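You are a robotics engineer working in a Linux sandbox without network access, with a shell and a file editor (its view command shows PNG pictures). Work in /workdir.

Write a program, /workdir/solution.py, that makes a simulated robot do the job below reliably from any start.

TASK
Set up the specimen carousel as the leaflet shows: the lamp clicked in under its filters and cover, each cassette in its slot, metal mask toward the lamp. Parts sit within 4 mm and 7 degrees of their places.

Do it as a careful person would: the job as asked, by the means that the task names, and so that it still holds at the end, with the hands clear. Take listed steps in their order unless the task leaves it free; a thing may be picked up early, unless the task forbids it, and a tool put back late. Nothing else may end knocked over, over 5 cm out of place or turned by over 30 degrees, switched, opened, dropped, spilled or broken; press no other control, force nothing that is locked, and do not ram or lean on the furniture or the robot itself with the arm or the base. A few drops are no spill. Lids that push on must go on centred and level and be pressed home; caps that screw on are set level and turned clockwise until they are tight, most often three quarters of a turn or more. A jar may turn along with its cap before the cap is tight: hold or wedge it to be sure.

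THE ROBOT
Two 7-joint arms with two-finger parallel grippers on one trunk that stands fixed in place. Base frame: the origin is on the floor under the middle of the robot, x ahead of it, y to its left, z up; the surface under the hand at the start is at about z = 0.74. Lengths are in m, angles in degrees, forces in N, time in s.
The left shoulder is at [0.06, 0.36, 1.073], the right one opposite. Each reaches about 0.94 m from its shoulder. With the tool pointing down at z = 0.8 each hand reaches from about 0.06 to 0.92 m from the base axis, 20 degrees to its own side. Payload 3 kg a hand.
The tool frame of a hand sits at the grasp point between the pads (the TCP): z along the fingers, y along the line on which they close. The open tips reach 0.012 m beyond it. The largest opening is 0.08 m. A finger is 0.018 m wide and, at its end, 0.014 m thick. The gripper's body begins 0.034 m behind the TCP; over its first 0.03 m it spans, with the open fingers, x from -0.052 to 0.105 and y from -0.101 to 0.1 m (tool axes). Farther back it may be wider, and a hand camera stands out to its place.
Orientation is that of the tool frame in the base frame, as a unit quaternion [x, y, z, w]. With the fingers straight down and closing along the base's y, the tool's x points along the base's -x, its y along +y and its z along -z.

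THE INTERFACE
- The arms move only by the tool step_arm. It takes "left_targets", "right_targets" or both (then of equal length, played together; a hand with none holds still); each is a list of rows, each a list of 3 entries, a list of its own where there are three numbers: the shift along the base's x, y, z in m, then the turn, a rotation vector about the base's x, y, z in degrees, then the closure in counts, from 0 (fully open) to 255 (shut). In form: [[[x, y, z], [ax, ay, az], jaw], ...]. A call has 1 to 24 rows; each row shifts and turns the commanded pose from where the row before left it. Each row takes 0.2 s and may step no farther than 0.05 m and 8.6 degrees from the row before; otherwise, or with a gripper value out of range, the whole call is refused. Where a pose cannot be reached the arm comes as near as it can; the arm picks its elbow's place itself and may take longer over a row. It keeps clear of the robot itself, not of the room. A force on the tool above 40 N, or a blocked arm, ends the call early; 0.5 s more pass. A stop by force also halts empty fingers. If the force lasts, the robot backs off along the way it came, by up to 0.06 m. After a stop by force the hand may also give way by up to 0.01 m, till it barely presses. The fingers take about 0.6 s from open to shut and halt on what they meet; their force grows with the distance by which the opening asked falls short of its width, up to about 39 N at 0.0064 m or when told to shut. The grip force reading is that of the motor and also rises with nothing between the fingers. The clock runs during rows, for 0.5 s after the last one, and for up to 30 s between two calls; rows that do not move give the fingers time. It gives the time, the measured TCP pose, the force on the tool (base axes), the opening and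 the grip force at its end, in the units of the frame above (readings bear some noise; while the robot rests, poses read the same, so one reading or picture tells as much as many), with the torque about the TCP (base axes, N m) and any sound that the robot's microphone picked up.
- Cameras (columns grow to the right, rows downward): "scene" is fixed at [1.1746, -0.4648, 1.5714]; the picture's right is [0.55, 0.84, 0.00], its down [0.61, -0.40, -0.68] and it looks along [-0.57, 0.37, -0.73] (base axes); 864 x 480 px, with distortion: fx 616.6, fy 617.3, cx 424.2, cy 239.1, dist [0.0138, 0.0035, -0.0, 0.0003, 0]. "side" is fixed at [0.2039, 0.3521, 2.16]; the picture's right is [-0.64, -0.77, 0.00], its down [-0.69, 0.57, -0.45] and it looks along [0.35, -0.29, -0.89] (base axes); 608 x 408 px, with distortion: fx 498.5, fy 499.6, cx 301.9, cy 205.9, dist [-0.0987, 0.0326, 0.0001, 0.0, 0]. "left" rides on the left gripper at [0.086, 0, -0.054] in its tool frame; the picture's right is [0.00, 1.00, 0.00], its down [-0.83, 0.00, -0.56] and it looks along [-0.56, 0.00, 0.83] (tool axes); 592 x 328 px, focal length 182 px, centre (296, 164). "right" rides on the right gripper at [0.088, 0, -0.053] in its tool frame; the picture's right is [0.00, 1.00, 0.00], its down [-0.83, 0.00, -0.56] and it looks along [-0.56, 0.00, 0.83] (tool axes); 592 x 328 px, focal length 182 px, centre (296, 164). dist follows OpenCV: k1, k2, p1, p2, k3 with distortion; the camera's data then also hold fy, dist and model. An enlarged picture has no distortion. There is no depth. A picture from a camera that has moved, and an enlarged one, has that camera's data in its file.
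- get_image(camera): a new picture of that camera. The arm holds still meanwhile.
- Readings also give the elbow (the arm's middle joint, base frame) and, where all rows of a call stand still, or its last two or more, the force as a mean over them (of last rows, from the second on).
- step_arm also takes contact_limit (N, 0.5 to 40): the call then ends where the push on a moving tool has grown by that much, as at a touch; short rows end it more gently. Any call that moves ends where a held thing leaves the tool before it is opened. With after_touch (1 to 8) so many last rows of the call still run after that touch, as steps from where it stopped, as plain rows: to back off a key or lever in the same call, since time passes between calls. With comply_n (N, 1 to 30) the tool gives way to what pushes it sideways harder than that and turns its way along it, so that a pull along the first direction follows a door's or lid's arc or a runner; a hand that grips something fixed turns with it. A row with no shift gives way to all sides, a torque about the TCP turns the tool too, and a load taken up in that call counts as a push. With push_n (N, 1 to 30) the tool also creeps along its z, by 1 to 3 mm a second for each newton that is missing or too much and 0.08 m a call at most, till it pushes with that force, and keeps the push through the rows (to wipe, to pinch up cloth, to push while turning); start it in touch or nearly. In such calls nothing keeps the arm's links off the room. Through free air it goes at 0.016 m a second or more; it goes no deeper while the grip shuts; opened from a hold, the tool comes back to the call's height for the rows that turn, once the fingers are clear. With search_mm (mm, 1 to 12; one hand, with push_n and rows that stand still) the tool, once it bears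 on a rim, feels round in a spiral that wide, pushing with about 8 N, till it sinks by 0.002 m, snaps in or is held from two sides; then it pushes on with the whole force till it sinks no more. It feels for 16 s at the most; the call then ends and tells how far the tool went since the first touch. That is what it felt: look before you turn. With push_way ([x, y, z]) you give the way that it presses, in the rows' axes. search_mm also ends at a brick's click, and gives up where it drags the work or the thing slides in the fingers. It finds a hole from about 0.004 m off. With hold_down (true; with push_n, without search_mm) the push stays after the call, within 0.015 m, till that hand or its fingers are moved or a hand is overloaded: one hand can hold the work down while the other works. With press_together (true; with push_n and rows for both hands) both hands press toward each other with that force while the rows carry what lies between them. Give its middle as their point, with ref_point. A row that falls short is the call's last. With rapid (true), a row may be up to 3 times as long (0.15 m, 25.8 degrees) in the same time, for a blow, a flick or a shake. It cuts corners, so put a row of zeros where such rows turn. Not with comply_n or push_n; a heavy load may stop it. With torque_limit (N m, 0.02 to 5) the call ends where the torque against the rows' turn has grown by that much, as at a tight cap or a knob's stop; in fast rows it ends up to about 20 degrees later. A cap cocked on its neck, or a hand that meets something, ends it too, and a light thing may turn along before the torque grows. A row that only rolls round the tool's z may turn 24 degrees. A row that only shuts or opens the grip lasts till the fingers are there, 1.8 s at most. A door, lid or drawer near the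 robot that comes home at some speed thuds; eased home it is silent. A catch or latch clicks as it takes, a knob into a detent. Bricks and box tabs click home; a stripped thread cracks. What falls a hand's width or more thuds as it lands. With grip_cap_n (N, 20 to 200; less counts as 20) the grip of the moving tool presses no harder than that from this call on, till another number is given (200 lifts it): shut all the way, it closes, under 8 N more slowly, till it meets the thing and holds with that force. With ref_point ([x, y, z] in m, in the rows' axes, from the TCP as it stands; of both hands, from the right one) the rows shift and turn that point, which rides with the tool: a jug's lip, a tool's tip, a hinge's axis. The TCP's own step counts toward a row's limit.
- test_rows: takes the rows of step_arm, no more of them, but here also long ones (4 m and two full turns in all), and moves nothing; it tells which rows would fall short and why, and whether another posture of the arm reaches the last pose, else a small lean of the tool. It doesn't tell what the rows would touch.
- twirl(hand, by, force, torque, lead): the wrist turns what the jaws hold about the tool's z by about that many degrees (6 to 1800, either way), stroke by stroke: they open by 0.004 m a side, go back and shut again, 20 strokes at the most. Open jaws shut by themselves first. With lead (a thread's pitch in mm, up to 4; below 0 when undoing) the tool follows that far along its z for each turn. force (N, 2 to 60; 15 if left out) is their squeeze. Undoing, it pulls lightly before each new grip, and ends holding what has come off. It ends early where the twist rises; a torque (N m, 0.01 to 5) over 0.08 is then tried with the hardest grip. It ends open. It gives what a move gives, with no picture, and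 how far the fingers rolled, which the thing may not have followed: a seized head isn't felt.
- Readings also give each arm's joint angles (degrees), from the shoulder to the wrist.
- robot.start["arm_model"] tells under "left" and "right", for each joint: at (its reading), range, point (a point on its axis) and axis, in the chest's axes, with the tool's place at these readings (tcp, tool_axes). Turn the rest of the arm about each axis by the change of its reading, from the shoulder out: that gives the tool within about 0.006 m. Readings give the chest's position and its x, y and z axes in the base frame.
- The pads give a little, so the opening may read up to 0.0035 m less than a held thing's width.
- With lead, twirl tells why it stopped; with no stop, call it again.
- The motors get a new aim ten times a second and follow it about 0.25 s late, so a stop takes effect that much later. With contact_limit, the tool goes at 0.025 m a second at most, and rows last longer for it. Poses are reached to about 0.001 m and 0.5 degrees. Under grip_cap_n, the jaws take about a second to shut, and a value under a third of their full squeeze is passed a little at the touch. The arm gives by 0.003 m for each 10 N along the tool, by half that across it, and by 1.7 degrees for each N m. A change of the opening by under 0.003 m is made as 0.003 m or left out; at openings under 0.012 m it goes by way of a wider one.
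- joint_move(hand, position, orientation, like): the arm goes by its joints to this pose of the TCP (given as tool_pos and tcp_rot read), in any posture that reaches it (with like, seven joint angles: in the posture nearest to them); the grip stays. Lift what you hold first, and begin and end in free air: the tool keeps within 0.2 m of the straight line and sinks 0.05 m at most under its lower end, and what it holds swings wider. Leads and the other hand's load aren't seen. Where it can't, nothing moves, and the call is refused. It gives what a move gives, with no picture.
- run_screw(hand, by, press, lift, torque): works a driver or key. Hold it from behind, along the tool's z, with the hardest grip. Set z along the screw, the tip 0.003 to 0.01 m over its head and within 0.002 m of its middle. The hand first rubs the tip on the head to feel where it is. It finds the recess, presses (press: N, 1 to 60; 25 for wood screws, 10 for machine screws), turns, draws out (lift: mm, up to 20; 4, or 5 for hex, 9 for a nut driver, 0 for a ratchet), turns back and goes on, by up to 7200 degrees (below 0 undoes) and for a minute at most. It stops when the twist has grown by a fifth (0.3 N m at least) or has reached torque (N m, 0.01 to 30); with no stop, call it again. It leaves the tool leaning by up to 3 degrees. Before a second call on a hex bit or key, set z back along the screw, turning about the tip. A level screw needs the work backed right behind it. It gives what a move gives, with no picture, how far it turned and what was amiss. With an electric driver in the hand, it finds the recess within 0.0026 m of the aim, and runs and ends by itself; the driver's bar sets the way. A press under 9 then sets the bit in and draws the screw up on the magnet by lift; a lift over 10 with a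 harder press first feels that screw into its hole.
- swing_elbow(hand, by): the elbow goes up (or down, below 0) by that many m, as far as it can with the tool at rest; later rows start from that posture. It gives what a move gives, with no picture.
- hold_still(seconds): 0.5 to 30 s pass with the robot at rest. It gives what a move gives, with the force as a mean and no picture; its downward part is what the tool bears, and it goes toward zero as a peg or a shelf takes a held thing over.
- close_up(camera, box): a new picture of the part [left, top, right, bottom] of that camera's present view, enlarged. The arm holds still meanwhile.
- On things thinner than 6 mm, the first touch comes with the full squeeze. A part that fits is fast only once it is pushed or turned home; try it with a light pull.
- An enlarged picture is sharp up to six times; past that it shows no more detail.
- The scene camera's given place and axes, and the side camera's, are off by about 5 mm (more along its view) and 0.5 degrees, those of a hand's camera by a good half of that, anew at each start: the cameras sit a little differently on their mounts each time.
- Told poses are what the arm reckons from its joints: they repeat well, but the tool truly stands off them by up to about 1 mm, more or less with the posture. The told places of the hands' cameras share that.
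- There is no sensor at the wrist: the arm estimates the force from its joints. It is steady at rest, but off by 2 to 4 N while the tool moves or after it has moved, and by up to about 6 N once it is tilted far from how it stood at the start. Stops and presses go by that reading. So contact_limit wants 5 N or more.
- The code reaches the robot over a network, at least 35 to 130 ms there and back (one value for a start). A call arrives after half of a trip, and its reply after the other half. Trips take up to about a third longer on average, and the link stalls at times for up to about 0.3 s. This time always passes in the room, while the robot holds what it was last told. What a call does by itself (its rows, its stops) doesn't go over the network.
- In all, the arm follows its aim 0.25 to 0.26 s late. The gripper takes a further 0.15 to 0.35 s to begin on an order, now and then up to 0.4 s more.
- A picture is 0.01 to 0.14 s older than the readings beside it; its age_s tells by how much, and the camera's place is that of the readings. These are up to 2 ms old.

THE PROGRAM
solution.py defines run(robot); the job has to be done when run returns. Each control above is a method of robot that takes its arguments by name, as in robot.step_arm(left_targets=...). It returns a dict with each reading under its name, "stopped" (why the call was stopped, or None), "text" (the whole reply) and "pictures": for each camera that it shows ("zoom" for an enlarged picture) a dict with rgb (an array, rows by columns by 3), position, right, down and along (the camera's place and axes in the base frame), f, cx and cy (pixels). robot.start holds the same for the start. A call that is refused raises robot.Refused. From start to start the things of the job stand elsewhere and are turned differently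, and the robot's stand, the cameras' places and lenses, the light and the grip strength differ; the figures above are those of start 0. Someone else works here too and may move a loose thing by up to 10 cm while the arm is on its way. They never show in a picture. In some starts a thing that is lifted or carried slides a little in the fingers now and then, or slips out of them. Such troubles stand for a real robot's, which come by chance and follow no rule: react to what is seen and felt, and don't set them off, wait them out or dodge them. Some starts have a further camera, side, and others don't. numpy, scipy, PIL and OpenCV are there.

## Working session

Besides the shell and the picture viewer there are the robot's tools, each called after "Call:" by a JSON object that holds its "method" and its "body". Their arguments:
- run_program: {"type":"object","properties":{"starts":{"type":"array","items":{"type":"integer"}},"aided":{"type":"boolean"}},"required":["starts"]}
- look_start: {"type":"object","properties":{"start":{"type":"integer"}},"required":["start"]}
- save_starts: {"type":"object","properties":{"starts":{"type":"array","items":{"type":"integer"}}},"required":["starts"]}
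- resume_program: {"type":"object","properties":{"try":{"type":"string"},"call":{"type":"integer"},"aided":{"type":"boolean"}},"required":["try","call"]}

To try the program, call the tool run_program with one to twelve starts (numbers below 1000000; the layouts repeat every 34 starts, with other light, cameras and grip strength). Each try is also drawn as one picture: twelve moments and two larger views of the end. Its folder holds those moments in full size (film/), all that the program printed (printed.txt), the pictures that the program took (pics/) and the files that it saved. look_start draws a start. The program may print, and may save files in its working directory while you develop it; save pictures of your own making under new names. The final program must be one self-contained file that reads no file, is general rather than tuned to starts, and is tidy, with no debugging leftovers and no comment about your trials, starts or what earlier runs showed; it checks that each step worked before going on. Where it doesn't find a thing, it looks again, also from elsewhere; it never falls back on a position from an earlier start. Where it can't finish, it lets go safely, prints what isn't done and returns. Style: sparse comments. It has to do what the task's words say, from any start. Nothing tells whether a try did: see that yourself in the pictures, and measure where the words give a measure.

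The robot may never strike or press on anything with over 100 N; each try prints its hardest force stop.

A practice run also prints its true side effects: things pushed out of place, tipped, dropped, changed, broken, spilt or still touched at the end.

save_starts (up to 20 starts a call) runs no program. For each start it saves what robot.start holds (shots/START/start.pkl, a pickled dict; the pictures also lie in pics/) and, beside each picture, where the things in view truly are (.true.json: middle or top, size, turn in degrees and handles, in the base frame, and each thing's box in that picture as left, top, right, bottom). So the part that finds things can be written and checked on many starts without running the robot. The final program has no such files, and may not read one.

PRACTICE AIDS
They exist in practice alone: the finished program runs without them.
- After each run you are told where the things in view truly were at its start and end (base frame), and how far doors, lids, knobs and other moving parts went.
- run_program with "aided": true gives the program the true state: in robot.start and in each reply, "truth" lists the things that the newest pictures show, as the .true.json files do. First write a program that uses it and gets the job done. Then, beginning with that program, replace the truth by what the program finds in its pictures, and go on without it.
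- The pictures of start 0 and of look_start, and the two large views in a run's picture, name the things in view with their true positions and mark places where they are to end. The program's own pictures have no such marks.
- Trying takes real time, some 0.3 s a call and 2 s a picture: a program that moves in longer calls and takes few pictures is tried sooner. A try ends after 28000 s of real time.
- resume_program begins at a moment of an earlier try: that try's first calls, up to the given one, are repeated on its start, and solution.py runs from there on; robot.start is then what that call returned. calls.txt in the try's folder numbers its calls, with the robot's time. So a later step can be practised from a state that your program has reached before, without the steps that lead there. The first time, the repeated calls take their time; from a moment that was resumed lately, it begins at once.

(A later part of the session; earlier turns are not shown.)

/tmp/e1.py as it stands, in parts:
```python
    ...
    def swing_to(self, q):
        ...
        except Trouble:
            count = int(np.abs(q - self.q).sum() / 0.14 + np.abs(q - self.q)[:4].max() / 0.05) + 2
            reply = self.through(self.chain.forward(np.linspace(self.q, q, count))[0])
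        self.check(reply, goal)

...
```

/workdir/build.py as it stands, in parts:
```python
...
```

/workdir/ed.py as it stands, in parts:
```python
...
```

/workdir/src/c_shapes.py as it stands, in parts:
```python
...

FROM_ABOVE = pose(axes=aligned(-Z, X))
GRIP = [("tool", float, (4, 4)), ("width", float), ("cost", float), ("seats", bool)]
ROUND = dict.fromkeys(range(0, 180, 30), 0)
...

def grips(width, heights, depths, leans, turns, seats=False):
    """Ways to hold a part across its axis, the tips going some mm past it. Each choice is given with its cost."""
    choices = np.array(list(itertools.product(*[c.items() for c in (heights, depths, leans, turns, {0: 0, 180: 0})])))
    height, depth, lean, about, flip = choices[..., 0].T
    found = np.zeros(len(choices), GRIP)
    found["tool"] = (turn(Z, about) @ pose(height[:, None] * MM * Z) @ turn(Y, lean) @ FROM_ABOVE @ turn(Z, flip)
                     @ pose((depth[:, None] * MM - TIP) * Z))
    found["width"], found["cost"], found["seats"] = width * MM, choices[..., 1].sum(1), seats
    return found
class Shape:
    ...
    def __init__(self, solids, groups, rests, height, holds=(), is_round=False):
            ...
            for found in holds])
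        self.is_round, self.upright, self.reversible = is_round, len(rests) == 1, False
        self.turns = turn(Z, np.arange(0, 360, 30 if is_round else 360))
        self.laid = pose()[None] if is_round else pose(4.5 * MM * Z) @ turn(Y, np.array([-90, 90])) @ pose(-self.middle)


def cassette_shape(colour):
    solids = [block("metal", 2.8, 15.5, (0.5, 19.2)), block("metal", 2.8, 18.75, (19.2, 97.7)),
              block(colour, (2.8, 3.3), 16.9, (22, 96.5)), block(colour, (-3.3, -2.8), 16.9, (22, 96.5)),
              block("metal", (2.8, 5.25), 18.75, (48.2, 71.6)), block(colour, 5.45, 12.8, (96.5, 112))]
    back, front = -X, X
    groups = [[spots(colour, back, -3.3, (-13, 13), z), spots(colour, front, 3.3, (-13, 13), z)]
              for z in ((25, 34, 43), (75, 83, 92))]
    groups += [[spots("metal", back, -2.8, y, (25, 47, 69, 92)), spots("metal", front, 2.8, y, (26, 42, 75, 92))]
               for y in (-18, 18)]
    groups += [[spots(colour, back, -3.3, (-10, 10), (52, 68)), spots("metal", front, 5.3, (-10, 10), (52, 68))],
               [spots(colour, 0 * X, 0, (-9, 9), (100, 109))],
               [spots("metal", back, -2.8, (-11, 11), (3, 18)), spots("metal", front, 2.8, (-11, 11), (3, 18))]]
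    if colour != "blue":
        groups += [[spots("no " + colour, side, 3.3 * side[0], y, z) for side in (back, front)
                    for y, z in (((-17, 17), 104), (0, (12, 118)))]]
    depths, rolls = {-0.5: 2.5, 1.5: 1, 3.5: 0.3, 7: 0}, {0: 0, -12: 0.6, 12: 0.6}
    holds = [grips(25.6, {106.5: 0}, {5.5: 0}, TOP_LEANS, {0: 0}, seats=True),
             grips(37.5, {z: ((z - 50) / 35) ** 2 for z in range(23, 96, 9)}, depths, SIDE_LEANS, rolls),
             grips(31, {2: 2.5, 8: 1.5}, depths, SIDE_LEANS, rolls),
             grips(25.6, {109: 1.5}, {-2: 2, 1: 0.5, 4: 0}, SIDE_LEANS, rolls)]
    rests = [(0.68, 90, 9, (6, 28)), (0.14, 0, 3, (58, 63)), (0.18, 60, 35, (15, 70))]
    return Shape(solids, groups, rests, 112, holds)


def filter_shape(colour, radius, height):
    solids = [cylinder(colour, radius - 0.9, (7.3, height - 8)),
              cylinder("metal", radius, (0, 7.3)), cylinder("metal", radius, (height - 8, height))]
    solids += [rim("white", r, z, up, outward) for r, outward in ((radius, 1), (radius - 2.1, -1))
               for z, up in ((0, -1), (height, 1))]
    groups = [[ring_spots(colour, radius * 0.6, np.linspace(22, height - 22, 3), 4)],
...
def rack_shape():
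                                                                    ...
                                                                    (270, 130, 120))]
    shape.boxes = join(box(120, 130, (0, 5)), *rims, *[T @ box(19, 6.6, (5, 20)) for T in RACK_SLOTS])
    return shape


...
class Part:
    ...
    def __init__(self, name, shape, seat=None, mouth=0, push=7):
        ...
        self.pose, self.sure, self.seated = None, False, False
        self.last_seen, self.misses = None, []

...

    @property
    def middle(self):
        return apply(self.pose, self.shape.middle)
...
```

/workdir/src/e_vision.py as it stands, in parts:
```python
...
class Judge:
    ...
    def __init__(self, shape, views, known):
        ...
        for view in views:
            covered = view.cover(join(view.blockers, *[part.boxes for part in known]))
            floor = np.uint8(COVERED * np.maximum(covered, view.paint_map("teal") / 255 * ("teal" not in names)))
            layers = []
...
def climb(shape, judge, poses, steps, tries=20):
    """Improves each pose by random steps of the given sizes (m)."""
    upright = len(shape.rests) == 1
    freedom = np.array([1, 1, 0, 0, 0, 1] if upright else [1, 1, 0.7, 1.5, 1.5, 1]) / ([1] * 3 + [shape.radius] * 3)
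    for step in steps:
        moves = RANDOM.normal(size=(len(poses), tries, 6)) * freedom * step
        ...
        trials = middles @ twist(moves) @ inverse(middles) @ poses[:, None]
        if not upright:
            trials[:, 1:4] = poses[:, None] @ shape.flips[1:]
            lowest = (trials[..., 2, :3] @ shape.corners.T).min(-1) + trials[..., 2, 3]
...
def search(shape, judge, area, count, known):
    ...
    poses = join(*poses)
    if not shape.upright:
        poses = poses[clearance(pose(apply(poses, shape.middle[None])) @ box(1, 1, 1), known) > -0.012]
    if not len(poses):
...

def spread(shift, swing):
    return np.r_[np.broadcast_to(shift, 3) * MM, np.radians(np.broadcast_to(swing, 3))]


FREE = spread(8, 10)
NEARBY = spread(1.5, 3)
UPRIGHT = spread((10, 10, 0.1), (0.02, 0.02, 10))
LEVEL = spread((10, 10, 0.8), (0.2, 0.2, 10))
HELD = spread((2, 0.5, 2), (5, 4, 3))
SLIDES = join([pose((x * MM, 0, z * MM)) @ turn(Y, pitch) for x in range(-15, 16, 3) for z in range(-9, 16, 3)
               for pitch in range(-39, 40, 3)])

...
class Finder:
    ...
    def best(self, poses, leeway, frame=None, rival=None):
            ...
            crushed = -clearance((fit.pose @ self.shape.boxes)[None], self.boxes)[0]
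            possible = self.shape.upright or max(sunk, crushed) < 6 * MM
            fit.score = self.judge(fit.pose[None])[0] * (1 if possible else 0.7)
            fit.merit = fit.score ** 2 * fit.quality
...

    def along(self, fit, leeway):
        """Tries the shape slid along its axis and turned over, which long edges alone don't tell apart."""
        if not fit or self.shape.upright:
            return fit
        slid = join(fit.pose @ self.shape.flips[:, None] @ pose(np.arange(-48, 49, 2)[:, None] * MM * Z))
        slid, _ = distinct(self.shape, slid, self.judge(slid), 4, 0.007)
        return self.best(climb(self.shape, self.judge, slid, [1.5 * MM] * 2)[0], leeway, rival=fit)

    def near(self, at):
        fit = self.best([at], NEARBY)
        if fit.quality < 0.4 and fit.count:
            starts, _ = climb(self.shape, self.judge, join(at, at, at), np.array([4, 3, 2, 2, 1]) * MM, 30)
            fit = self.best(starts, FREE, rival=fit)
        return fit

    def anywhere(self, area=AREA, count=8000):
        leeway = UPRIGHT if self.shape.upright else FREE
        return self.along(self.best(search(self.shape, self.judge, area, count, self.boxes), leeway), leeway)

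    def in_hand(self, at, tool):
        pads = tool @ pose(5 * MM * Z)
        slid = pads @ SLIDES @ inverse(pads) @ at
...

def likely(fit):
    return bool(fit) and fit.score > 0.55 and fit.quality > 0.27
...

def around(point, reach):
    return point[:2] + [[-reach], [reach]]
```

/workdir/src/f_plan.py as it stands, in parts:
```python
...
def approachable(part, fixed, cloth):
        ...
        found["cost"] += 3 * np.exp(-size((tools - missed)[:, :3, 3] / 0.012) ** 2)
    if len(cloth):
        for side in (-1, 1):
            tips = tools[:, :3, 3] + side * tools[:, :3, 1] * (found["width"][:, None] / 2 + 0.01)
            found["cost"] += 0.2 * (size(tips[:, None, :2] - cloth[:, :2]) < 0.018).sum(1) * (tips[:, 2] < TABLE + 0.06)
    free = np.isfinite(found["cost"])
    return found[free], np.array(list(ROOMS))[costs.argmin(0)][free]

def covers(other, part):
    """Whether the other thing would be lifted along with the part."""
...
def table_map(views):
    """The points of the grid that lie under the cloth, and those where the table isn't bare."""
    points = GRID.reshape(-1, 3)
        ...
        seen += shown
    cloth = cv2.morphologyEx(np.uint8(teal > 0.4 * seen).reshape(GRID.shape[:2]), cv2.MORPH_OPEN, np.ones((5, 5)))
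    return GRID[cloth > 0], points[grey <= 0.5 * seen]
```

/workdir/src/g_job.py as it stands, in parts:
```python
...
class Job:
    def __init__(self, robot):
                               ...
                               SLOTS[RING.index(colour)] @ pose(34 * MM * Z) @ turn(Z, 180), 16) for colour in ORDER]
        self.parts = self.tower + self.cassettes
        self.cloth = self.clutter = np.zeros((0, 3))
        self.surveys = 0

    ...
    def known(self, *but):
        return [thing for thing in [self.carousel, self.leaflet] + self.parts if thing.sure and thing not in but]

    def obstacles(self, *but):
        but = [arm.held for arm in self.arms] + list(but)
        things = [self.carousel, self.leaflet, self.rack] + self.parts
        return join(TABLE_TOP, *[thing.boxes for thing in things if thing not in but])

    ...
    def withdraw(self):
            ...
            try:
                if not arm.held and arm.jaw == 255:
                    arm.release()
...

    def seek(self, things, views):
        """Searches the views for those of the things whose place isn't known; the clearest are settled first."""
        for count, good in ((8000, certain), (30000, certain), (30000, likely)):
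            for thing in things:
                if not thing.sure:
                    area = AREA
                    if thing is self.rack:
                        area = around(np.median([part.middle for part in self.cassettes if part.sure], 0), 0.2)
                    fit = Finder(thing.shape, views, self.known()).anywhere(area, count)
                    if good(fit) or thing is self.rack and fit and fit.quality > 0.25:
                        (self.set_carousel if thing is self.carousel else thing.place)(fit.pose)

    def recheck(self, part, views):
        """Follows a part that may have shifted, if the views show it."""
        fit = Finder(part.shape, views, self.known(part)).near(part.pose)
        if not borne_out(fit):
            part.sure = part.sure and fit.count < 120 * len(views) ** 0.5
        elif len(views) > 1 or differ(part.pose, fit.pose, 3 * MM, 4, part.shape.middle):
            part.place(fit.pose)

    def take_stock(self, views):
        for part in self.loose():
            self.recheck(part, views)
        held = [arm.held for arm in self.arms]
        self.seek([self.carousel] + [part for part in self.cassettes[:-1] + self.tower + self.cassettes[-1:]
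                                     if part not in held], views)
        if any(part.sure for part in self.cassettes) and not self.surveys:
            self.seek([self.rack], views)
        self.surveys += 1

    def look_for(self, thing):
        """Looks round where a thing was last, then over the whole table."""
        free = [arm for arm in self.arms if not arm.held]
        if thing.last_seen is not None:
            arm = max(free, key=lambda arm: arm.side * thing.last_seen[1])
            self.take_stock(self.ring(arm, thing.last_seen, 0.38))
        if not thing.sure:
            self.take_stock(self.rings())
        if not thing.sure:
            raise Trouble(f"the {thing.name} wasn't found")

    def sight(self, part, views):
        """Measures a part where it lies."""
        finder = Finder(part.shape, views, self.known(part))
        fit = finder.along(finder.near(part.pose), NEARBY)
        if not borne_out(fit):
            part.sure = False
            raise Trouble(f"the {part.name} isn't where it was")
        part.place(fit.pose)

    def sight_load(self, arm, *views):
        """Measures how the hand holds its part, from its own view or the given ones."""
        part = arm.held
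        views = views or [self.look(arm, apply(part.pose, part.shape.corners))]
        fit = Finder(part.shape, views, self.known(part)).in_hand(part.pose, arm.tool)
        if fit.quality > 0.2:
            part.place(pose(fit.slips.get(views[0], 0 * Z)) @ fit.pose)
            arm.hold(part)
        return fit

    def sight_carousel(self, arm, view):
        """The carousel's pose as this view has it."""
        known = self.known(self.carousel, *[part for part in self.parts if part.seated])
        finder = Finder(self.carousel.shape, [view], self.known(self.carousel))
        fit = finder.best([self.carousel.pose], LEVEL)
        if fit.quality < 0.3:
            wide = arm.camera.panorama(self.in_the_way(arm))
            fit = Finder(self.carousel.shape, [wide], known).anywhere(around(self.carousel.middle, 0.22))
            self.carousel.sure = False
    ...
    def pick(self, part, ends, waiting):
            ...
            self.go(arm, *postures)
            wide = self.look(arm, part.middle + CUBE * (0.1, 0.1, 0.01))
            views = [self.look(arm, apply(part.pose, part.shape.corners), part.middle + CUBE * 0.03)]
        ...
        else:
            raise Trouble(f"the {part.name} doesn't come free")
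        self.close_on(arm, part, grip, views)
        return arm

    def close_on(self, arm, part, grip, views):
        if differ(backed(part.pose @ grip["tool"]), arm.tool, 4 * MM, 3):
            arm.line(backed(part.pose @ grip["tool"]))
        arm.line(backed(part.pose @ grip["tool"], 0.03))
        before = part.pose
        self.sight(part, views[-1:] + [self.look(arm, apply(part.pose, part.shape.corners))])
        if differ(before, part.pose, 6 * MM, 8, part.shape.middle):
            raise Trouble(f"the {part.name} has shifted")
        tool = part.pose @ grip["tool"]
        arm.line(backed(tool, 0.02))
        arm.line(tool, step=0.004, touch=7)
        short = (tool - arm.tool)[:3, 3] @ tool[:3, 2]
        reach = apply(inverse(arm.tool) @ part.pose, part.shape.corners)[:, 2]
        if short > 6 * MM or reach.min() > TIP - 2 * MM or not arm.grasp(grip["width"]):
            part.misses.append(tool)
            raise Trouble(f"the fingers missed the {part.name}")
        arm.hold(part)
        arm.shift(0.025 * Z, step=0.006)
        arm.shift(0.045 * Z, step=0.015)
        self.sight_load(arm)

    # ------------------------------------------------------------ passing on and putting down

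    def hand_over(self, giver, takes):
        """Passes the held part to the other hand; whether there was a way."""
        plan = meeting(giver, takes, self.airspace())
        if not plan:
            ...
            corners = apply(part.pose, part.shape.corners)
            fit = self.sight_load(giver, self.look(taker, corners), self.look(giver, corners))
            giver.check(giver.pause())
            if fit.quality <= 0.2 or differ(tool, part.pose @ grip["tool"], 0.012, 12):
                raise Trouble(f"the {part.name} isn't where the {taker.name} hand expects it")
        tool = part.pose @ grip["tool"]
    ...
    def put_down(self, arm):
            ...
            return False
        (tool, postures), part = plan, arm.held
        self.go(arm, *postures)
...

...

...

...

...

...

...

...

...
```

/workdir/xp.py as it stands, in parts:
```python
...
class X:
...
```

```bash
cd /workdir; sed -i "s/'b_arm'/'b_arm.py'/g; s/'\\\\0'/None/" /tmp/e1.py; cat >> /tmp/e1.py <<'E'
sub('b_arm.py','''            count = int(np.abs(q - self.q).sum() / 0.14 + np.abs(q - self.q)[:4].max() / 0.05) + 2
''','''            path = self.chain.forward(np.linspace(self.q, q, 41))[0][:, :3, 3]
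            count = int(max(np.abs(q - self.q).sum() / 0.14, 40 * size(np.diff(path, axis=0)).max() / 0.035)) + 2
''')
# ---- shapes
sub('c_shapes.py','''def grips(width, heights, depths, leans, turns, seats=False):
    """Ways to hold a part across its axis, the tips going some mm past it. Each choice is given with its cost."""
    choices = np.array(list(itertools.product(*[c.items() for c in (heights, depths, leans, turns, {0: 0, 180: 0})])))
    height, depth, lean, about, flip = choices[..., 0].T
''','''def grips(width, heights, depths, leans, turns, seats=False, flat=False):
    """Ways to hold a part across its axis, the tips going some mm past it. Each choice is given with its cost."""
    choices = np.array(list(itertools.product(*[c.items() for c in (heights, depths, leans, turns, {0: 0, 180: 0})])))
    height, depth, lean, about, flip = choices[..., 0].T
    depth = depth + flat * width / 2 * np.abs(np.sin(np.radians(about)))
''')
sub('c_shapes.py','''FROM_ABOVE = pose''','''def spread(shift, swing):
    """Leeway for a pose: mm along the axes and degrees about them."""
    return np.r_[np.broadcast_to(shift, 3) * MM, np.radians(np.broadcast_to(swing, 3))]


FREE = spread(8, 10)
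NEARBY = spread(1.5, 3)
UPRIGHT = spread((10, 10, 0.1), (0.02, 0.02, 10))
LEVEL = spread((10, 10, 0.8), (0.2, 0.2, 10))
HELD = spread((2, 0.5, 2), (5, 4, 3))
FROM_ABOVE = pose''')
between('e_vision.py','def spread(shift','SLIDES =','')
sub('c_shapes.py','''        self.is_round, self.upright, self.reversible = is_round, len(rests) == 1, False
''','''        self.is_round, self.upright, self.reversible = is_round, len(rests) == 1, False
        self.leeway = UPRIGHT if self.upright else FREE
        self.variants = join() if self.upright else join(self.flips[:, None] @ pose(np.arange(-48, 49, 2)[:, None] * MM * Z))
        self.standing, self.underlay = self, 0
''')
between('c_shapes.py','def cassette_shape','def filter_shape','''def cassette_shape(colour):
    solids = [block("metal", 2.8, 15.5, (0.5, 19.2)), block("metal", 2.8, 18.75, (19.2, 97.7)),
              block(colour, (2.8, 3.3), 16.9, (22, 96.5)), block(colour, (-3.3, -2.8), 16.9, (22, 96.5)),
              block("metal", (2.8, 5.25), 18.75, (48.2, 71.6)), block(colour, 5.45, 12.8, (96.5, 112))]
    back, front = -X, X
    faces = [[spots(colour, back, -3.3, (-13, 13), z), spots(colour, front, 3.3, (-13, 13), z)]
             for z in ((25, 34, 43), (75, 83, 92))]
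    faces += [[spots(colour, back, -3.3, (-10, 10), (52, 68)), spots("metal", front, 5.3, (-10, 10), (52, 68))]]
    groups = faces + [[spots("metal", back, -2.8, y, (25, 47, 69, 92)), spots("metal", front, 2.8, y, (26, 42, 75, 92))]
                      for y in (-18, 18)]
    groups += [[spots(colour, 0 * X, 0, (-9, 9), (100, 109))],
               [spots("metal", back, -2.8, (-11, 11), (3, 18)), spots("metal", front, 2.8, (-11, 11), (3, 18))]]
    tab = [[spots(colour, Z, (-3, 3), (-10, 0, 10), 112)], [spots("metal", Z, 0, (-16.5, 16.5), 97.7)]]
    if colour != "blue":
        groups += [[spots("no " + colour, side, 3.3 * side[0], y, z) for side in (back, front)
                    for y, z in (((-17, 17), 104), (0, (12, 118)))]]
        tab += [[spots("no " + colour, Z, 0, (-22, 22), 112)]]
    depths, rolls = {-0.5: 2.5, 1.5: 1, 3.5: 0.3, 7: 0}, {0: 0, -10: 0.5, 10: 0.5}
    holds = [grips(25.6, {106.5: 0}, {5.5: 0}, TOP_LEANS, {0: 0}, seats=True),
             grips(37.5, {z: ((z - 50) / 35) ** 2 for z in range(23, 96, 9)}, depths, SIDE_LEANS, rolls, flat=True),
             grips(31, {2: 2.5, 8: 1.5}, depths, SIDE_LEANS, rolls, flat=True),
             grips(25.6, {109: 1.5}, {-2: 2, 1: 0.5, 4: 0}, SIDE_LEANS, rolls, flat=True)]
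    shape = Shape(solids, groups, [(0.75, 90, 9, (6, 28)), (0.25, 55, 30, (15, 70))], 112, holds)
    shape.standing = Shape(solids[1:], tab + faces, [(1, 0, 0, (57, 62))], 112)
    shape.standing.leeway, shape.standing.variants = spread((10, 10, 3), (3, 3, 10)), shape.flips[[0, 3]]
    return shape


''')
sub('c_shapes.py','''    shape.boxes = join(box(120, 130, (0, 5)), *rims, *[T @ box(19, 6.6, (5, 20)) for T in RACK_SLOTS])
''','''    shape.boxes = join(box(120, 130, (0, 5)), *rims, *[T @ box(19, 6.6, (5, 20)) for T in RACK_SLOTS])
    shape.painted, shape.underlay = [], 1 + len(rims)
''')
sub('c_shapes.py','''    @property
    def middle(self):''','''    def off(self, at, gap, tilt):
        """Whether it is farther than that (m, degrees) from a pose."""
        away, turned = apart(at, self.pose, self.shape.middle)
        return away > gap or (angle(at[:3, 2], self.pose[:3, 2]) if self.shape.is_round else turned) > tilt

    @property
    def stands(self):
        return angle(self.pose[:3, 2], Z) < 12

    @property
    def looks(self):
        return self.shape.standing if self.stands else self.shape

    @property
    def middle(self):''')
sub('c_shapes.py','''        self.last_seen, self.misses = None, []''','''        self.last_seen, self.misses, self.ghosts = None, [], []''')
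# ---- vision
sub('e_vision.py','''*[part.boxes for part in known]))
            floor''','''*[part.boxes[part.shape.underlay:] for part in known]))
            floor''')
sub('e_vision.py','''    upright = len(shape.rests) == 1
    freedom = np.array([1, 1, 0, 0, 0, 1] if upright else [1, 1, 0.7, 1.5, 1.5, 1]) / ([1] * 3 + [shape.radius] * 3)
''','''    freedom = np.minimum(shape.leeway / FREE, 1) * [1, 1, 0.7, 1.5, 1.5, 1] / ([1] * 3 + [shape.radius] * 3)
''')
sub('e_vision.py','''        if not upright:
            trials[:, 1:4]''','''        if not shape.upright:
            trials[:, 1:4]''')
between('e_vision.py','    def along(self','    def in_hand(','''    def along(self, fit, leeway):
        """Tries the shape slid along its axis and turned over, which long edges alone don't tell apart."""
        if not fit or not len(self.shape.variants):
            return fit
        slid = fit.pose @ self.shape.variants
        slid, _ = distinct(self.shape, slid, self.judge(slid), 4, 0.007)
        return self.best(climb(self.shape, self.judge, slid, [1.5 * MM] * 2)[0], leeway, rival=fit)

    def near(self, at):
        fit = self.best([at], np.minimum(NEARBY, self.shape.leeway))
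        if fit.quality < 0.4 and fit.count:
            starts, _ = climb(self.shape, self.judge, join(at, at, at), np.array([4, 3, 2, 2, 1]) * MM, 30)
            fit = self.best(starts, self.shape.leeway, rival=fit)
        return fit

    def anywhere(self, area=AREA, count=8000, ghosts=()):
        poses = search(self.shape, self.judge, area, count, self.boxes)
        poses = [at for at in poses if all(differ(at, ghost, 0.015, 20, self.shape.middle) for ghost in ghosts)]
        return self.along(self.best(poses, self.shape.leeway), self.shape.leeway)

''')
between('e_vision.py','def likely(fit)','def around(','''def possible(fit):
    return fit.score > 0.42 and fit.quality > 0.2


def likely(fit):
    return fit.score > 0.55 and fit.quality > 0.27


def certain(fit):
    return likely(fit) and (fit.merit > 0.17 or fit.quality > 0.35)


def borne_out(fit):
    """Whether a fit that began where the thing was expected shows it to be there."""
    return fit.quality > 0.25 and fit.score > 0.25 or fit.quality > 0.42


''')
sub('e_vision.py','''            possible = self.shape.upright or max(sunk, crushed) < 6 * MM
            fit.score = self.judge(fit.pose[None])[0] * (1 if possible else 0.7)''','''            clashes = not self.shape.upright and max(sunk, crushed) > 6 * MM
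            fit.score = self.judge(fit.pose[None])[0] * (0.7 if clashes else 1)''')
# ---- planning
sub('f_plan.py','''    if len(cloth):
        for side in (-1, 1):
            tips = tools[:, :3, 3] + side * tools[:, :3, 1] * (found["width"][:, None] / 2 + 0.01)
            found["cost"] += 0.2 * (size(tips[:, None, :2] - cloth[:, :2]) < 0.018).sum(1) * (tips[:, 2] < TABLE + 0.06)
''','''    found["cost"] += (5 - clearance(tools[:, None] @ hand, cloth, 5 * MM) / MM) / 4
''')
sub('f_plan.py','''def covers(other, part):''','''def way_out(arm, fixed):
    """The shift that brings a part that was just taken hold of out from under things, so that it can be lifted."""
    part = arm.held
    ways = heading(azimuth(part.pose[:3, 2]) + np.arange(0, 360, 45))
    slides = np.concatenate([0 * ways[:1]] + [ways * d * MM for d in (12, 24, 36, 50)])
    rises, slides = np.repeat([3, 8, 14, 20], len(slides))[:, None] * MM * Z, np.tile(slides, (4, 1))
    path = np.stack([rises + share * slides for share in (0, 0.33, 0.67, 1)]
                    + [rises + slides + up * MM * Z for up in (4, 9, 15, 22, 30, 40)], 1)
    load = join(part.boxes, arm.tool @ hand_boxes(arm.opening))
    room = clearance(pose(path.reshape(-1, 1, 3)) @ load, fixed, MM).reshape(len(path), -1) / MM
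    best = (np.maximum(0, 0.5 - room).sum(1) + 60 * size(slides) + 100 * size(rises)).argmin()
    return rises[best], slides[best]


def covers(other, part):''')
between('f_plan.py','    cloth = cv2.morph',None,'''    cloth = cv2.morphologyEx(np.uint8(teal > 0.4 * seen).reshape(GRID.shape[:2]), cv2.MORPH_OPEN, np.ones((5, 5)))
    strips = []
    for row, covered in zip(GRID / MM, cloth):
        for first, after in np.flatnonzero(np.diff(np.r_[0, covered, 0])).reshape(-1, 2):
            strips.append(pose(row[0] * (MM, 0, MM)) @ box(5, (row[first, 1] - 5, row[after - 1, 1] + 5), (14, 40)))
    return join(*strips), points[grey <= 0.5 * seen]
''')
sub('f_plan.py','"""The points of the grid that lie under the cloth, and those where the table isn\'t bare."""','"""Boxes for the cloth, and the points of the grid where the table isn\'t bare."""')
E
python3 /tmp/e1.py && echo ok
```

```text
ok
```

```bash
cd /workdir; cat > /tmp/e2.py <<'E'
import sys; sys.path.insert(0,'/workdir')
from ed import *
C,G='c_shapes.py','g_job.py'
sub(C,'''("cost", float), ("seats", bool)]''','''("spare", float), ("cost", float), ("seats", bool)]''')
sub(C,'''seats=False, flat=False):
    """Ways to hold a part across its axis, the tips going some mm past it. Each choice is given with its cost."""''','''seats=False, thickness=0):
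    """Ways to hold a part across its axis, the tips going some mm past it. Each choice is given with its cost.
    On a flat part of that thickness, the tips have only so much to spare."""''')
sub(C,'''    depth = depth + flat * width / 2 * np.abs(np.sin(np.radians(about)))
    found = np.zeros(len(choices), GRIP)
''','''    found = np.zeros(len(choices), GRIP)
    found["spare"] = np.minimum(6, depth + thickness / 2 - 1.5 if thickness else 6) * MM
    depth = depth + (thickness > 0) * width / 2 * np.abs(np.sin(np.radians(about)))
''')
sub(C,'depths, SIDE_LEANS, rolls, flat=True)','depths, SIDE_LEANS, rolls, thickness=5.6)')
sub(C,'SIDE_LEANS, rolls, flat=True)]','SIDE_LEANS, rolls, thickness=10)]')
sub(G,'''        self.cloth = self.clutter = np.zeros((0, 3))
''','''        self.cloth, self.clutter = join(), np.zeros((0, 3))
''')
sub(G,'''        return [thing for thing in [self.carousel, self.leaflet] + self.parts if thing.sure and thing not in but]
''','''        return [thing for thing in self.things if thing.sure and thing not in but]
''')
sub(G,'''        things = [self.carousel, self.leaflet, self.rack] + self.parts
        return join(TABLE_TOP, *[thing.boxes for thing in things if thing not in but])''','''        return join(TABLE_TOP, *[thing.boxes for thing in self.things if thing not in but])''')
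sub(G,'''        self.parts = self.tower + self.cassettes
''','''        self.parts = self.tower + self.cassettes
        self.things = [self.carousel, self.leaflet, self.rack] + self.parts
''')
sub(G,'if not arm.held and arm.jaw == 255:','if arm.shut and not arm.held:')
between(G,'    def seek(self','    def look_for(','''    def seek(self, things, views):
        """Searches the views for those of the things whose place isn't known; the clearest are settled first."""
        for count, good in ((8000, certain), (30000, certain), (30000, likely), (15000, possible)):
            for thing in things:
                if thing is self.rack:
                    self.seek_rack(views, count)
                elif not thing.sure and (good is not possible or thing in self.parts):
                    ghosts = thing.ghosts if good is possible else ()
                    fits = [Finder(shape, views, self.known()).anywhere(AREA, count, ghosts)
                            for shape in {thing.shape: 0, thing.shape.standing: 0}]
                    fit = max(filter(None, fits), key=lambda fit: fit.merit, default=None)
                    if fit and good(fit):
                        (self.set_carousel if thing is self.carousel else thing.place)(fit.pose)

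    def seek_rack(self, views, count):
        """The rack is the blue tray among the cassettes."""
        middles = [part.middle for part in self.loose() if part in self.cassettes]
        if middles and not self.rack.sure:
            middle = np.median(middles, 0) if self.rack.pose is None else self.rack.middle
            fit = Finder(self.rack.shape, views, self.known()).anywhere(around(middle, 0.2), count)
            if fit and fit.quality > 0.25:
                self.rack.place(fit.pose)

    def recheck(self, thing, views):
        """Follows a thing that may have shifted, if the views show it."""
        fit = Finder(thing.looks, views, self.known(thing)).near(thing.pose)
        if not borne_out(fit):
            thing.sure = thing.sure and fit.count < 120 * len(views) ** 0.5
        elif len(views) > 1 or thing.off(fit.pose, 2 * MM if thing is self.rack else 3 * MM, 4):
            thing.place(fit.pose)

    def take_stock(self, views):
        for thing in self.loose() + [self.rack] * self.rack.sure:
            self.recheck(thing, views)
        held = [arm.held for arm in self.arms]
        order = [self.carousel] + self.cassettes[:-1] + self.tower + self.cassettes[-1:] + [self.rack]
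        self.seek([thing for thing in order if thing not in held], views)
        self.surveys += 1

''')
between(G,'    def sight(self','    def sight_carousel(','''    def sight(self, part, views):
        """Measures a part where it lies."""
        finder = Finder(part.looks, views, self.known(part))
        fit = finder.along(finder.near(part.pose), NEARBY)
        if not borne_out(fit):
            part.sure = False
            part.ghosts.append(part.pose)
            raise Trouble(f"the {part.name} isn't where it was")
        part.place(fit.pose)

    def sight_load(self, arm, *views):
        """Measures how the hand holds its part, from its own view or the given ones; whether that could be done."""
        part = arm.held
        views = views or [self.look(arm, apply(part.pose, part.shape.corners))]
        fit = Finder(part.shape, views, self.known(part)).in_hand(part.pose, arm.tool)
        if fit.quality > 0.2:
            part.place(pose(fit.slips.get(views[0], 0 * Z)) @ fit.pose)
            arm.hold(part)
        return fit.quality > 0.2

    def confirm_load(self, arm, *views):
        if not self.sight_load(arm, *views):
            arm.check(arm.pause())
            arm.held.sure = False
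            raise Trouble(f"the {arm.held.name} can't be made out in the {arm.name} hand")

''')
between(G,'            wide = self.look(arm, part.middle + CUBE','        else:\n            raise Trouble(f"the {part.name} doesn\'t come free")','''            wide = self.look(arm, part.middle + CUBE * (0.11, 0.11, 0.01))
            views = [self.look(arm, apply(part.pose, part.shape.corners), part.middle + CUBE * 0.03)]
            self.sight(part, views)
            neighbours = [other for other in self.loose(part) + [self.rack] if other.sure
                          and size((other.middle - part.middle)[:2]) < 0.06 + other.shape.radius]
            for other in neighbours:
                self.recheck(other, [wide])
            if not all(other.sure or other in doubted for other in neighbours):
                doubted += neighbours
                self.take_stock(self.ring(arm, part.middle, 0.38))
                views = []
''')
between(G,'    def close_on(','    # ------------------------------------------------------------ passing','''    def close_on(self, arm, part, grip, views):
        if differ(backed(part.pose @ grip["tool"]), arm.tool, 4 * MM, 3):
            arm.line(backed(part.pose @ grip["tool"]))
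        arm.line(backed(part.pose @ grip["tool"], 0.03), touch=10, must=True)
        before = part.pose
        self.sight(part, views[-1:] + [self.look(arm, apply(part.pose, part.shape.corners))])
        if part.off(before, 6 * MM, 8):
            raise Trouble(f"the {part.name} has shifted")
        tool = part.pose @ grip["tool"]
        arm.line(backed(tool, 0.024))
        if arm.line(tool, step=0.004, touch=7)["stopped"]:
            arm.line(backed(arm.tool, 0.7 * MM))
        if (tool - arm.tool)[:3, 3] @ tool[:3, 2] > grip["spare"] + 0.5 * MM or not arm.grasp(grip["width"]):
            part.misses.append(tool)
            raise Trouble(f"the fingers missed the {part.name}")
        arm.hold(part)
        if not part.stands:
            rise, slide = way_out(arm, join(self.obstacles(), self.cloth))
            if slide.any():
                arm.shift(rise, step=0.005)
                arm.shift(slide, step=0.005, touch=10)
        arm.shift(0.025 * (part.pose[:3, 2] if part.stands else Z), step=0.006)
        arm.shift(0.045 * Z, step=0.015)
        self.sight_load(arm)

''')
sub(G,'''            fit = self.sight_load(giver, self.look(taker, corners), self.look(giver, corners))
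            giver.check(giver.pause())
            if fit.quality <= 0.2 or differ(tool, part.pose @ grip["tool"], 0.012, 12):
                raise Trouble(f"the {part.name} isn't where the {taker.name} hand expects it")''','''            self.confirm_load(giver, self.look(taker, corners), self.look(giver, corners))
            if differ(tool, part.pose @ grip["tool"], 0.012, 12):
                raise Trouble(f"the {part.name} has shifted in the {giver.name} hand")''')
sub(G,'''        arm.line(raised(tool, 0.02))
        arm.line(raised(tool, -0.008)''','''        if part.sure and self.sight_load(arm) and not differ(grip, arm.grip, 5 * MM, 6):
            arm.line(raised(tool, 0.02))
        arm.line(raised(tool, -0.008)''')
sub(G,'''        (tool, postures), part = plan, arm.held
        self.go(arm, *postures)
        if part.sure''','''        (tool, postures), part, grip = plan, arm.held, arm.grip
        self.go(arm, *postures)
        if part.sure''')
sub(G,'''        if self.sight_load(arm, view).quality <= 0.2:
            raise Trouble(f"the {part.name} can't be made out in the hand")
''','''        self.confirm_load(arm, view)
''')
between(G,'    def inspect(','    # ------------------------------------------------------------ the whole','''    def inspect(self, arm, part):
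        """Checks that a part stands in its place."""
        place = self.carousel.pose @ part.seat
        view = self.look(arm, apply(place, part.shape.corners), self.carousel.middle + CUBE * (0.05, 0.05, 0))
        part.place(place)
        part.place(self.sight_carousel(arm, view) @ part.seat)
        fit = Finder(part.looks, [view], self.known(part)).near(part.pose)
        part.place(fit.pose)
        part.sure = fit.quality > 0.2 and self.settle(part)
        if not part.sure:
            raise Trouble(f"the {part.name} doesn't sit right")

    def settle(self, part):
        """Counts a part as seated if it was seen in its place."""
        place = self.carousel.pose @ part.seat
        part.seated = not part.off(place, 3.5 * MM, 6)
        if part.seated:
            part.place(place)
        return part.seated

''')
between(G,'    def move(self','    def seats(','''    def move(self, part, waiting=()):
        """Brings a part to its seat, or aside if other parts are waiting for it to be out of their way."""
        if not self.carousel.sure:
            self.look_for(self.carousel)
        laying = self.laying_grips(part)
        ends = {arm: laying if waiting else self.seating_grips(arm, part) for arm in self.arms}
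        if not any(arm.held is part for arm in self.arms):
            if not part.sure:
                self.look_for(part)
            if self.settle(part):
                return
            self.pick(part, ends, list(waiting))
        for _ in range(4):
            arm, = [arm for arm in self.arms if arm.held is part]
            if not waiting and self.seat(arm):
                return
            if not waiting and self.hand_over(arm, ends[arm.other]):
                continue
            if self.put_down(arm):
                return
            if not self.hand_over(arm, laying):
                break
        raise Trouble(f"no way on with the {part.name}")

    def let_go(self, keep=None):
        """Puts down what the hands hold."""
        for arm in self.arms:
            if arm.held and not (arm.held is keep and keep.sure):
                self.move(arm.held, [self.carousel])

''')
sub(G,'''    def install(self, part):
''','''    def install(self, part):
        for arm in self.arms:
            arm.chain.shunned.clear()
''')
between(G,'    def finish(self','        missing =','''    def set_free(self, arm):
        """Empties a hand, if need be by lowering its load right where it is, and takes it out of the way."""
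        if arm.held:
            arm.shift(Z * (TABLE - arm.tool[2, 3]), step=0.005, touch=6)
            arm.release()
            arm.line(backed(arm.tool), touch=15)
        self.park(arm)

    def finish(self):
        for step in (self.let_go, self.let_go, *[lambda arm=arm: self.set_free(arm) for arm in self.arms]):
            try:
                step()
            except Trouble as trouble:
                print(trouble)
                self.withdraw()
''')
E
python3 /tmp/e2.py && python3 build.py && cat mock.py mk.sh t_s.py ts.sh
```

```text
1895 lines
import sys,pickle,json,glob,time,os,traceback
import lib
from lib import *
np.set_printoptions(precision=3,suppress=True,linewidth=170)
def truth(s):
    Ts=[json.load(open(f)) for f in sorted(glob.glob('shots/%d/pics/*.true.json'%s))]
    Ts=[T if isinstance(T,list) else T.get('things',T) for T in Ts]; out=[]
    for T in sorted(Ts,key=lambda T:-sum('cassette' in t['name'] for t in T)):
        for t in T:
            if not any(t['centre']==u['centre'] for u in out): out.append(t)
    return out
class Robot:
    class Refused(Exception): pass
    def __init__(s,n):
        s.start=pickle.load(open('shots/%d/start.pkl'%n,'rb')); s.r=dict(s.start); s.t=0; s.calls=0; s.width=0
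    def set(s,arm,q):
        T=arm.chain.forward(q[None])[0][0]; n=arm.name
        s.r.update({n+'_tool_pos':T[:3,3].tolist(),n+'_tcp_rot':Rotation.from_matrix(T[:3,:3]).as_quat().tolist(),n+'_joint angles':np.degrees(q).tolist()})
    def reply(s): s.calls+=1; return dict(s.r,stopped=None,text='heard: snap')
    def step_arm(s,left_targets=None,right_targets=None,contact_limit=None,**k):
        arm=s.job.arms[0 if left_targets else 1]; rows=left_targets or right_targets; T=arm.tool.copy(); q=arm.q
        assert len(rows)<=24
        for sh,sw,j in rows:
            assert size(np.array(sh))<=0.05 and size(np.array(sw))<=8.6
            T=pose(T[:3,3]+sh,spin(np.radians(sw))@T[:3,:3]); s.t+=max(0.2,size(np.array(sh))/0.025*bool(contact_limit))
        lo,hi=arm.chain.low.copy(),arm.chain.high.copy(); arm.chain.low=lo-0.09; arm.chain.high=hi+0.09
        q,ok=arm.chain.solve(T[None],q[None]); arm.chain.low,arm.chain.high=lo,hi
        s.set(arm,q[0]); s.t+=0.6
        s.r[arm.name+'_opening']=(s.width if s.r[arm.name+'_opening']>s.width and not arm.held else s.r[arm.name+'_opening']) if j==255 else 0.08*(1-j/255)
        return s.reply()
    def joint_move(s,hand,position,orientation,like):
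        arm=s.job.arms[hand=='right']; s.t+=1.05+np.abs(like-np.degrees(arm.q)).max()/42; s.set(arm,np.radians(like)); s.jm=getattr(s,'jm',0)+1; return s.reply()
g0=Arm.grasp
def grasp(a,w): a.robot.width=w; return g0(a,w)
Arm.grasp=grasp
class F: quality=1
class V:
    def __init__(s,c): s.camera=c
class Mock(Job):
    def begin(j):
        T=truth(j.n); rng=np.random.default_rng(j.n); get=lambda n:[t for t in T if n in t['name']]
        c=get('carousel')[0]; j.set_carousel(pose(c['centre'])@turn(Z,c['yaw']-90))
        for t,col in zip(get('cassette'),RING):
            p=j.cassettes[ORDER.index(col)]
            p.place(pose(t['centre'])@turn(Z,t['yaw']-90+180*rng.integers(2))@turn(Y,t['tilt'])@turn(Z,180*rng.integers(2))@pose(-p.shape.middle))
        for p,n in zip(j.tower,('xenon','narrow','wide','cover')):
            t=get(n)[0]; p.place(pose(t['centre']-p.shape.middle))
        for t in get('leaflet'):
            best=[pose(np.r_[t['centre'][:2],TABLE])@turn(Z,t['yaw']+a) for a in (0,180)]
            j.leaflet.place(min(best,key=lambda P:P[:3,1]@(j.carousel.middle-P[:3,3])))
        if not j.leaflet.sure: j.leaflet.place(pose((3,0,0)))
        for t in get('tray'):
            if t['size'][0]>0.23: j.rack.place(pose(np.r_[t['centre'][:2],TABLE])@turn(Z,t['yaw']))
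            else: j.clutter=np.array(t['centre'])+np.array(list(itertools.product(np.arange(-.12,.13,.02),np.arange(-.12,.13,.02),[0])))
        if os.path.exists('data/%d.fit'%j.n):
            P=pickle.load(open('data/%d.fit'%j.n,'rb'))[0]
            for k,col in enumerate(RING): j.cassettes[ORDER.index(col)].place(P[k+1])
            j.rack.place(P[14]); j.leaflet.place(P[15])
        j.surveys=1
        for a in j.arms: a.shift(Z*max(0,1.08-a.tool[2,3])); j.park(a)
    def look(j,a,*p): return V(a.camera)
    def sight(j,p,v):
        low=apply(p.pose,p.shape.corners)[:,2].min()
        p.place(raised(p.pose,max(0,TABLE-low-0.001)))
    def sight_load(j,a,*v): return F
    def sight_carousel(j,a,v): return j.carousel.pose
    def recheck(j,*a): pass
    def look_for(j,p): p.sure=True
    def inspect(j,a,p): p.seated=True; p.place(j.carousel.pose@p.seat)
    def close_on(j,a,p,g,v):
        j.log.append('%s:%s%s'%(p.name.split()[0],a.name[0].upper(),'%.1f'%g['cost'] if g['cost']>2.5 else '')); return Job.close_on(j,a,p,g,v)
    def hand_over(j,a,t): r=Job.hand_over(j,a,t); j.log[-1]+='>' if r else 'x'; return r
    def put_down(j,a): r=Job.put_down(j,a); j.log[-1]+='_' if r else '!'; return r
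    def seat(j,a):
        r=Job.seat(j,a)
        if r: j.log[-1]+='.'
        return r
if __name__=='__main__':
  for n in map(int,sys.argv[1:]):
    R=Robot(n); j=R.job=Mock(R); j.n=n; j.log=[]; t=time.time(); out=[]
    lib.print=lambda *a:j.log.append('[%s]'%str(a[0])[:60]); lib.TRIES=3
    try: j.work(); j.finish()
    except Exception: traceback.print_exc(limit=-3)
    print(n,'sim %d cpu %d calls %d jm %d'%(R.t,time.time()-t,R.calls,R.jm),' '.join(j.log)[:700],flush=True)
export OMP_NUM_THREADS=1 OPENBLAS_NUM_THREADS=1
echo $@ | tr ' ' '\n' | xargs -P2 -I{} sh -c 'python3 mock.py {} > v/m{}.txt 2>&1'; for s in $@; do cat v/m$s.txt; done
# replays the survey search on recorded stock views: t_s.py RUN[:n] ...
from rec import *
import time,json
class J(Job):
    def __init__(j):
        A=Arm.__init__; Arm.__init__=lambda s,r,n:setattr(s,'held',None); Job.__init__(j,None); Arm.__init__=A
def truth_err(p,T):
    key={'lamp':'xenon','cover':'cover','narrow filter':'narrow','wide filter':'wide'}.get(p.name,p.name.split()[-1])
    c=[t for t in T if key in t['name']]
    if key=='cassette' and len(c)==9: c=[c[RING.index(p.name.split()[0])]]
    return min([size(p.middle-t['centre']) for t in c],default=0)*1e3
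if __name__=='__main__':
  for a in sys.argv[1:]:
    d=load(a.split(':')[0],int((a+':1').split(':')[1])); j=J(); t=time.process_time(); n={}
    st=int(rundir(a.split(':')[0]).split('start')[-1])%34
    T=json.load(open('shots/%d/pics/000_scene.true.json'%st)); T=T if isinstance(T,list) else T.get('things',T)
    if len(d['truth'])>=14: T=d['truth']
    a0=Finder.anywhere
    def an(s,*x):
        f=a0(s,*x); n.setdefault(id(s.shape),[]).append(f); return f
    Finder.anywhere=an
    j.seek([j.carousel,j.leaflet],d['V']); j.take_stock(d['V']); Finder.anywhere=a0; o=[]
    for p in j.parts+[j.carousel,j.leaflet,j.rack]:
        F=n[id(p.shape)]; e=truth_err(p,T) if p.sure and p in j.parts else 0
        if len(F)>1 or e>3 or F[-1].merit<0.19: o.append('%s%s %s%s'%(p.name.split()[0],'' if p.sure else '??',','.join('%.2f/%.2f'%(f.score,f.quality) if f else '-' for f in F),' ERR%.0f'%e if e>3 else ''))
    print(a,'%.0fs'%(time.process_time()-t),' | '.join(o),flush=True)
export OMP_NUM_THREADS=1 OPENBLAS_NUM_THREADS=1
echo $@ | tr ' ' '\n' | xargs -P2 -I{} python3 t_s.py {}
```

```bash
cd /workdir; cat > /tmp/e3.py <<'E'
import sys; sys.path.insert(0,'/workdir')
from ed import *
G='g_job.py'
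sub(G,'''            if self.settle(part):
                return
            self.pick''','''            self.pick''')
sub(G,'''        if not part.sure:
            raise Trouble(f"the {part.name} doesn't sit right")''','''        if not part.sure:
            self.look_for(part)
            if not self.settle(part):
                raise Trouble(f"the {part.name} doesn't sit right")''')
s=open('/workdir/mock.py').read()
s=s.replace("if j==255 else 0.08*(1-j/255)","if (s.grasping or arm.held) else 0.08*(1-j/255)").replace("def grasp(a,w): a.robot.width=w; return g0(a,w)","def grasp(a,w):\n    a.robot.width=w; a.robot.grasping=True; r=g0(a,w); a.robot.grasping=False; return r").replace("s.width=0\n","s.width=0; s.grasping=False\n")
s=s.replace("        j.surveys=1\n","""        if os.path.exists('data/%d.world'%j.n):
            W,cl,j.clutter=pickle.load(open('data/%d.world'%j.n,'rb')); j.cloth=cl if cl.ndim==3 else join()
            for p in j.things:
                if W[p.name] is not None: p.place(W[p.name])
        j.surveys=1
""").replace("def sight_load(j,a,*v): return F","def sight_load(j,a,*v): return True")
open('/workdir/mock.py','w').write(s)
s=open('/workdir/t_s.py').read()
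s=s.replace("F=n[id(p.shape)];","F=n[id(p.looks if p.sure else p.shape)];").replace("F[-1].merit<0.19","not F[-1] or F[-1].merit<0.19").replace("p.name.split()[0],'' if p.sure else '??'","p.name.split()[0],('^' if p.looks is not p.shape else '') if p.sure else '??'")
open('/workdir/t_s.py','w').write(s)
E
python3 /tmp/e3.py && python3 build.py && sh ts.sh 012_start5 012_start2 009_start15 009_start25 009_start3 009_start9 D1 009_start30
```

```text
1895 lines
012_start2 33s yellow 0.68/0.42 ERR12
012_start5 65s cover?? 0.80/0.11,0.82/0.12,0.79/0.12,0.79/0.12 | green^ 0.64/0.31,0.67/0.31,0.67/0.31 | black?? 0.56/0.07,0.57/0.07,0.56/0.07,0.52/0.11 | teal?? 0.69/0.11,0.70/0.11,0.67/0.08,0.69/0.11
D1 29s wide 0.64/0.41Traceback (most recent call last):
  File "/workdir/t_s.py", line 14, in <module>
    d=load(a.split(':')[0],int((a+':1').split(':')[1])); j=J(); t=time.process_time(); n={}
  File "/workdir/rec.py", line 15, in load
    d=pickle.load(open(n if isinstance(n,str) else glob.glob(rundir(r)+'/rec/%03d_*'%n)[0],'rb')); V=[]; cams={}
                                                   ~~~~~~~~~~~~~~~~~~~~~~~~~~~~~~~~~~~~^^^
IndexError: list index out of range
Traceback (most recent call last):
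  File "/workdir/t_s.py", line 14, in <module>
    d=load(a.split(':')[0],int((a+':1').split(':')[1])); j=J(); t=time.process_time(); n={}
  File "/workdir/rec.py", line 15, in load
    d=pickle.load(open(n if isinstance(n,str) else glob.glob(rundir(r)+'/rec/%03d_*'%n)[0],'rb')); V=[]; cams={}
                                                   ~~~~~~~~~~~~~~~~~~~~~~~~~~~~~~~~~~~~^^^
IndexError: list index out of range
Traceback (most recent call last):
  File "/workdir/t_s.py", line 14, in <module>
    d=load(a.split(':')[0],int((a+':1').split(':')[1])); j=J(); t=time.process_time(); n={}
  File "/workdir/rec.py", line 15, in load
    d=pickle.load(open(n if isinstance(n,str) else glob.glob(rundir(r)+'/rec/%03d_*'%n)[0],'rb')); V=[]; cams={}
                                                   ~~~~~~~~~~~~~~~~~~~~~~~~~~~~~~~~~~~~^^^
IndexError: list index out of range
Traceback (most recent call last):
  File "/workdir/t_s.py", line 14, in <module>
    d=load(a.split(':')[0],int((a+':1').split(':')[1])); j=J(); t=time.process_time(); n={}
  File "/workdir/rec.py", line 15, in load
    d=pickle.load(open(n if isinstance(n,str) else glob.glob(rundir(r)+'/rec/%03d_*'%n)[0],'rb')); V=[]; cams={}
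                                                   ~~~~~~~~~~~~~~~~~~~~~~~~~~~~~~~~~~~~^^^
IndexError: list index out of range
Traceback (most recent call last):
  File "/workdir/t_s.py", line 14, in <module>
    d=load(a.split(':')[0],int((a+':1').split(':')[1])); j=J(); t=time.process_time(); n={}
  File "/workdir/rec.py", line 15, in load
    d=pickle.load(open(n if isinstance(n,str) else glob.glob(rundir(r)+'/rec/%03d_*'%n)[0],'rb')); V=[]; cams={}
                                                   ~~~~~~~~~~~~~~~~~~~~~~~~~~~~~~~~~~~~^^^
IndexError: list index out of range
```

```bash
cd /workdir; cat > t_stand.py <<'E'
from rec import *
import sys,time
r=sys.argv[1]
d=load(r,1); s=int(r.split('start')[1])%34
W,_,_=pickle.load(open('data/%d.world'%s,'rb')); P=W['rack']
def show(tag,t,sh): print('  ',tag,t.score.round(2),t.quality.round(2),t.count,apply(t.pose,sh.middle).round(3),angle(t.pose[:3,2],Z).round(1))
for c in sys.argv[2:]:
    p=part(c+' cassette' if c!='cover' else c,None); K=[k for k in d['K'] if k.name!=p.name and k.name!='rack']+[part('rack',P)]
    sh=p.shape.standing; f=Finder(sh,d['V'],K); print(c)
    if c=='cover': H=join(*[pose(t['centre']-sh.middle) for t in d['truth'] if 'cover' in t['name']])
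    else: H=join(*[P@T@pose(5*MM*Z)@turn(Z,a) for T in RACK_SLOTS for a in(-90,90)])
    show('true',f.near(H[f.judge(H).argmax()]),sh)
    for h in search(sh,f.judge,AREA,8000,f.boxes): show('cand',f.best([h],sh.leeway),sh)
E
python3 t_stand.py 012_start5 black teal cover
```

```text
black
   true 0.63 0.3 686 [ 0.69 -0.34  0.8 ] 2.8
   cand 0.73 0.03 341 [0.23 0.34 0.8 ] 6.4
   cand 0.73 0.03 342 [ 0.23 -0.34  0.8 ] 2.5
   cand 0.65 0.02 342 [0.23 0.32 0.81] 8.9
   cand 0.67 0.01 340 [ 0.23 -0.35  0.8 ] 7.7
   cand 0.59 0.07 340 [0.23 0.31 0.79] 7.5
   cand 0.68 0.03 342 [0.24 0.36 0.8 ] 4.8
   cand 0.67 0.03 340 [ 0.24 -0.36  0.8 ] 2.2
teal
   true 0.65 0.25 924 [ 0.6  -0.34  0.8 ] 0.3
   cand 0.75 0.03 582 [ 0.77 -0.51  0.79] 1.0
   cand 0.71 0.03 514 [ 0.76 -0.53  0.8 ] 5.4
   cand 0.72 0.03 547 [ 0.76 -0.51  0.8 ] 6.2
   cand 0.69 0.02 475 [ 0.71 -0.53  0.8 ] 7.7
   cand 0.68 0.04 462 [ 0.71 -0.52  0.8 ] 17.9
   cand 0.68 0.04 601 [ 0.68 -0.46  0.79] 7.1
   cand 0.66 0.06 475 [ 0.66 -0.49  0.8 ] 5.3
cover
   true 0.69 0.51 436 [0.64 0.38 0.76] 3.9
   cand 0.84 0.07 259 [ 0.24 -0.12  0.76] 37.9
   cand 0.8 0.1 190 [ 0.24 -0.35  0.76] 37.0
   cand 0.8 0.1 189 [ 0.24 -0.32  0.76] 37.0
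   cand 0.82 0.1 189 [0.24 0.26 0.76] 36.8
   cand 0.79 0.1 191 [ 0.24 -0.33  0.76] 37.3
   cand 0.79 0.1 190 [ 0.24 -0.38  0.76] 37.3
   cand 0.81 0.11 190 [0.24 0.36 0.76] 36.5
```

```bash
cd /workdir; python3 - <<'E'
from rec import *
from mock import truth
d=load('012_start5',1); ims=[]
for v in d['V']:
    p=v.project(np.array([[0.24,y,0.75] for y in np.arange(-.4,.41,.02)]))
    if v.holds(p).sum()>15 and len(ims)<4:
        im=v.rgb[...,::-1].copy()
        for u in p[v.holds(p)]: cv2.circle(im,tuple(np.int32(u).tolist()),3,(0,0,255),-1)
        ims+=[im,cv2.cvtColor(v.paint_map('black'),cv2.COLOR_GRAY2BGR)]
mont(ims,'v/a.png',2,(700,255),['']*4)
A=np.array([t['centre'] for s in range(34) for t in truth(s) if any(k in t['name'] for k in('cassette','filter','lamp'))]); print(A.min(0),A.max(0),np.sort(A[:,0])[:8])
E
```

```text
[ 0.388 -0.471  0.745] [0.903 0.533 0.802] [0.388 0.395 0.405 0.415 0.417 0.424 0.434 0.436]
```

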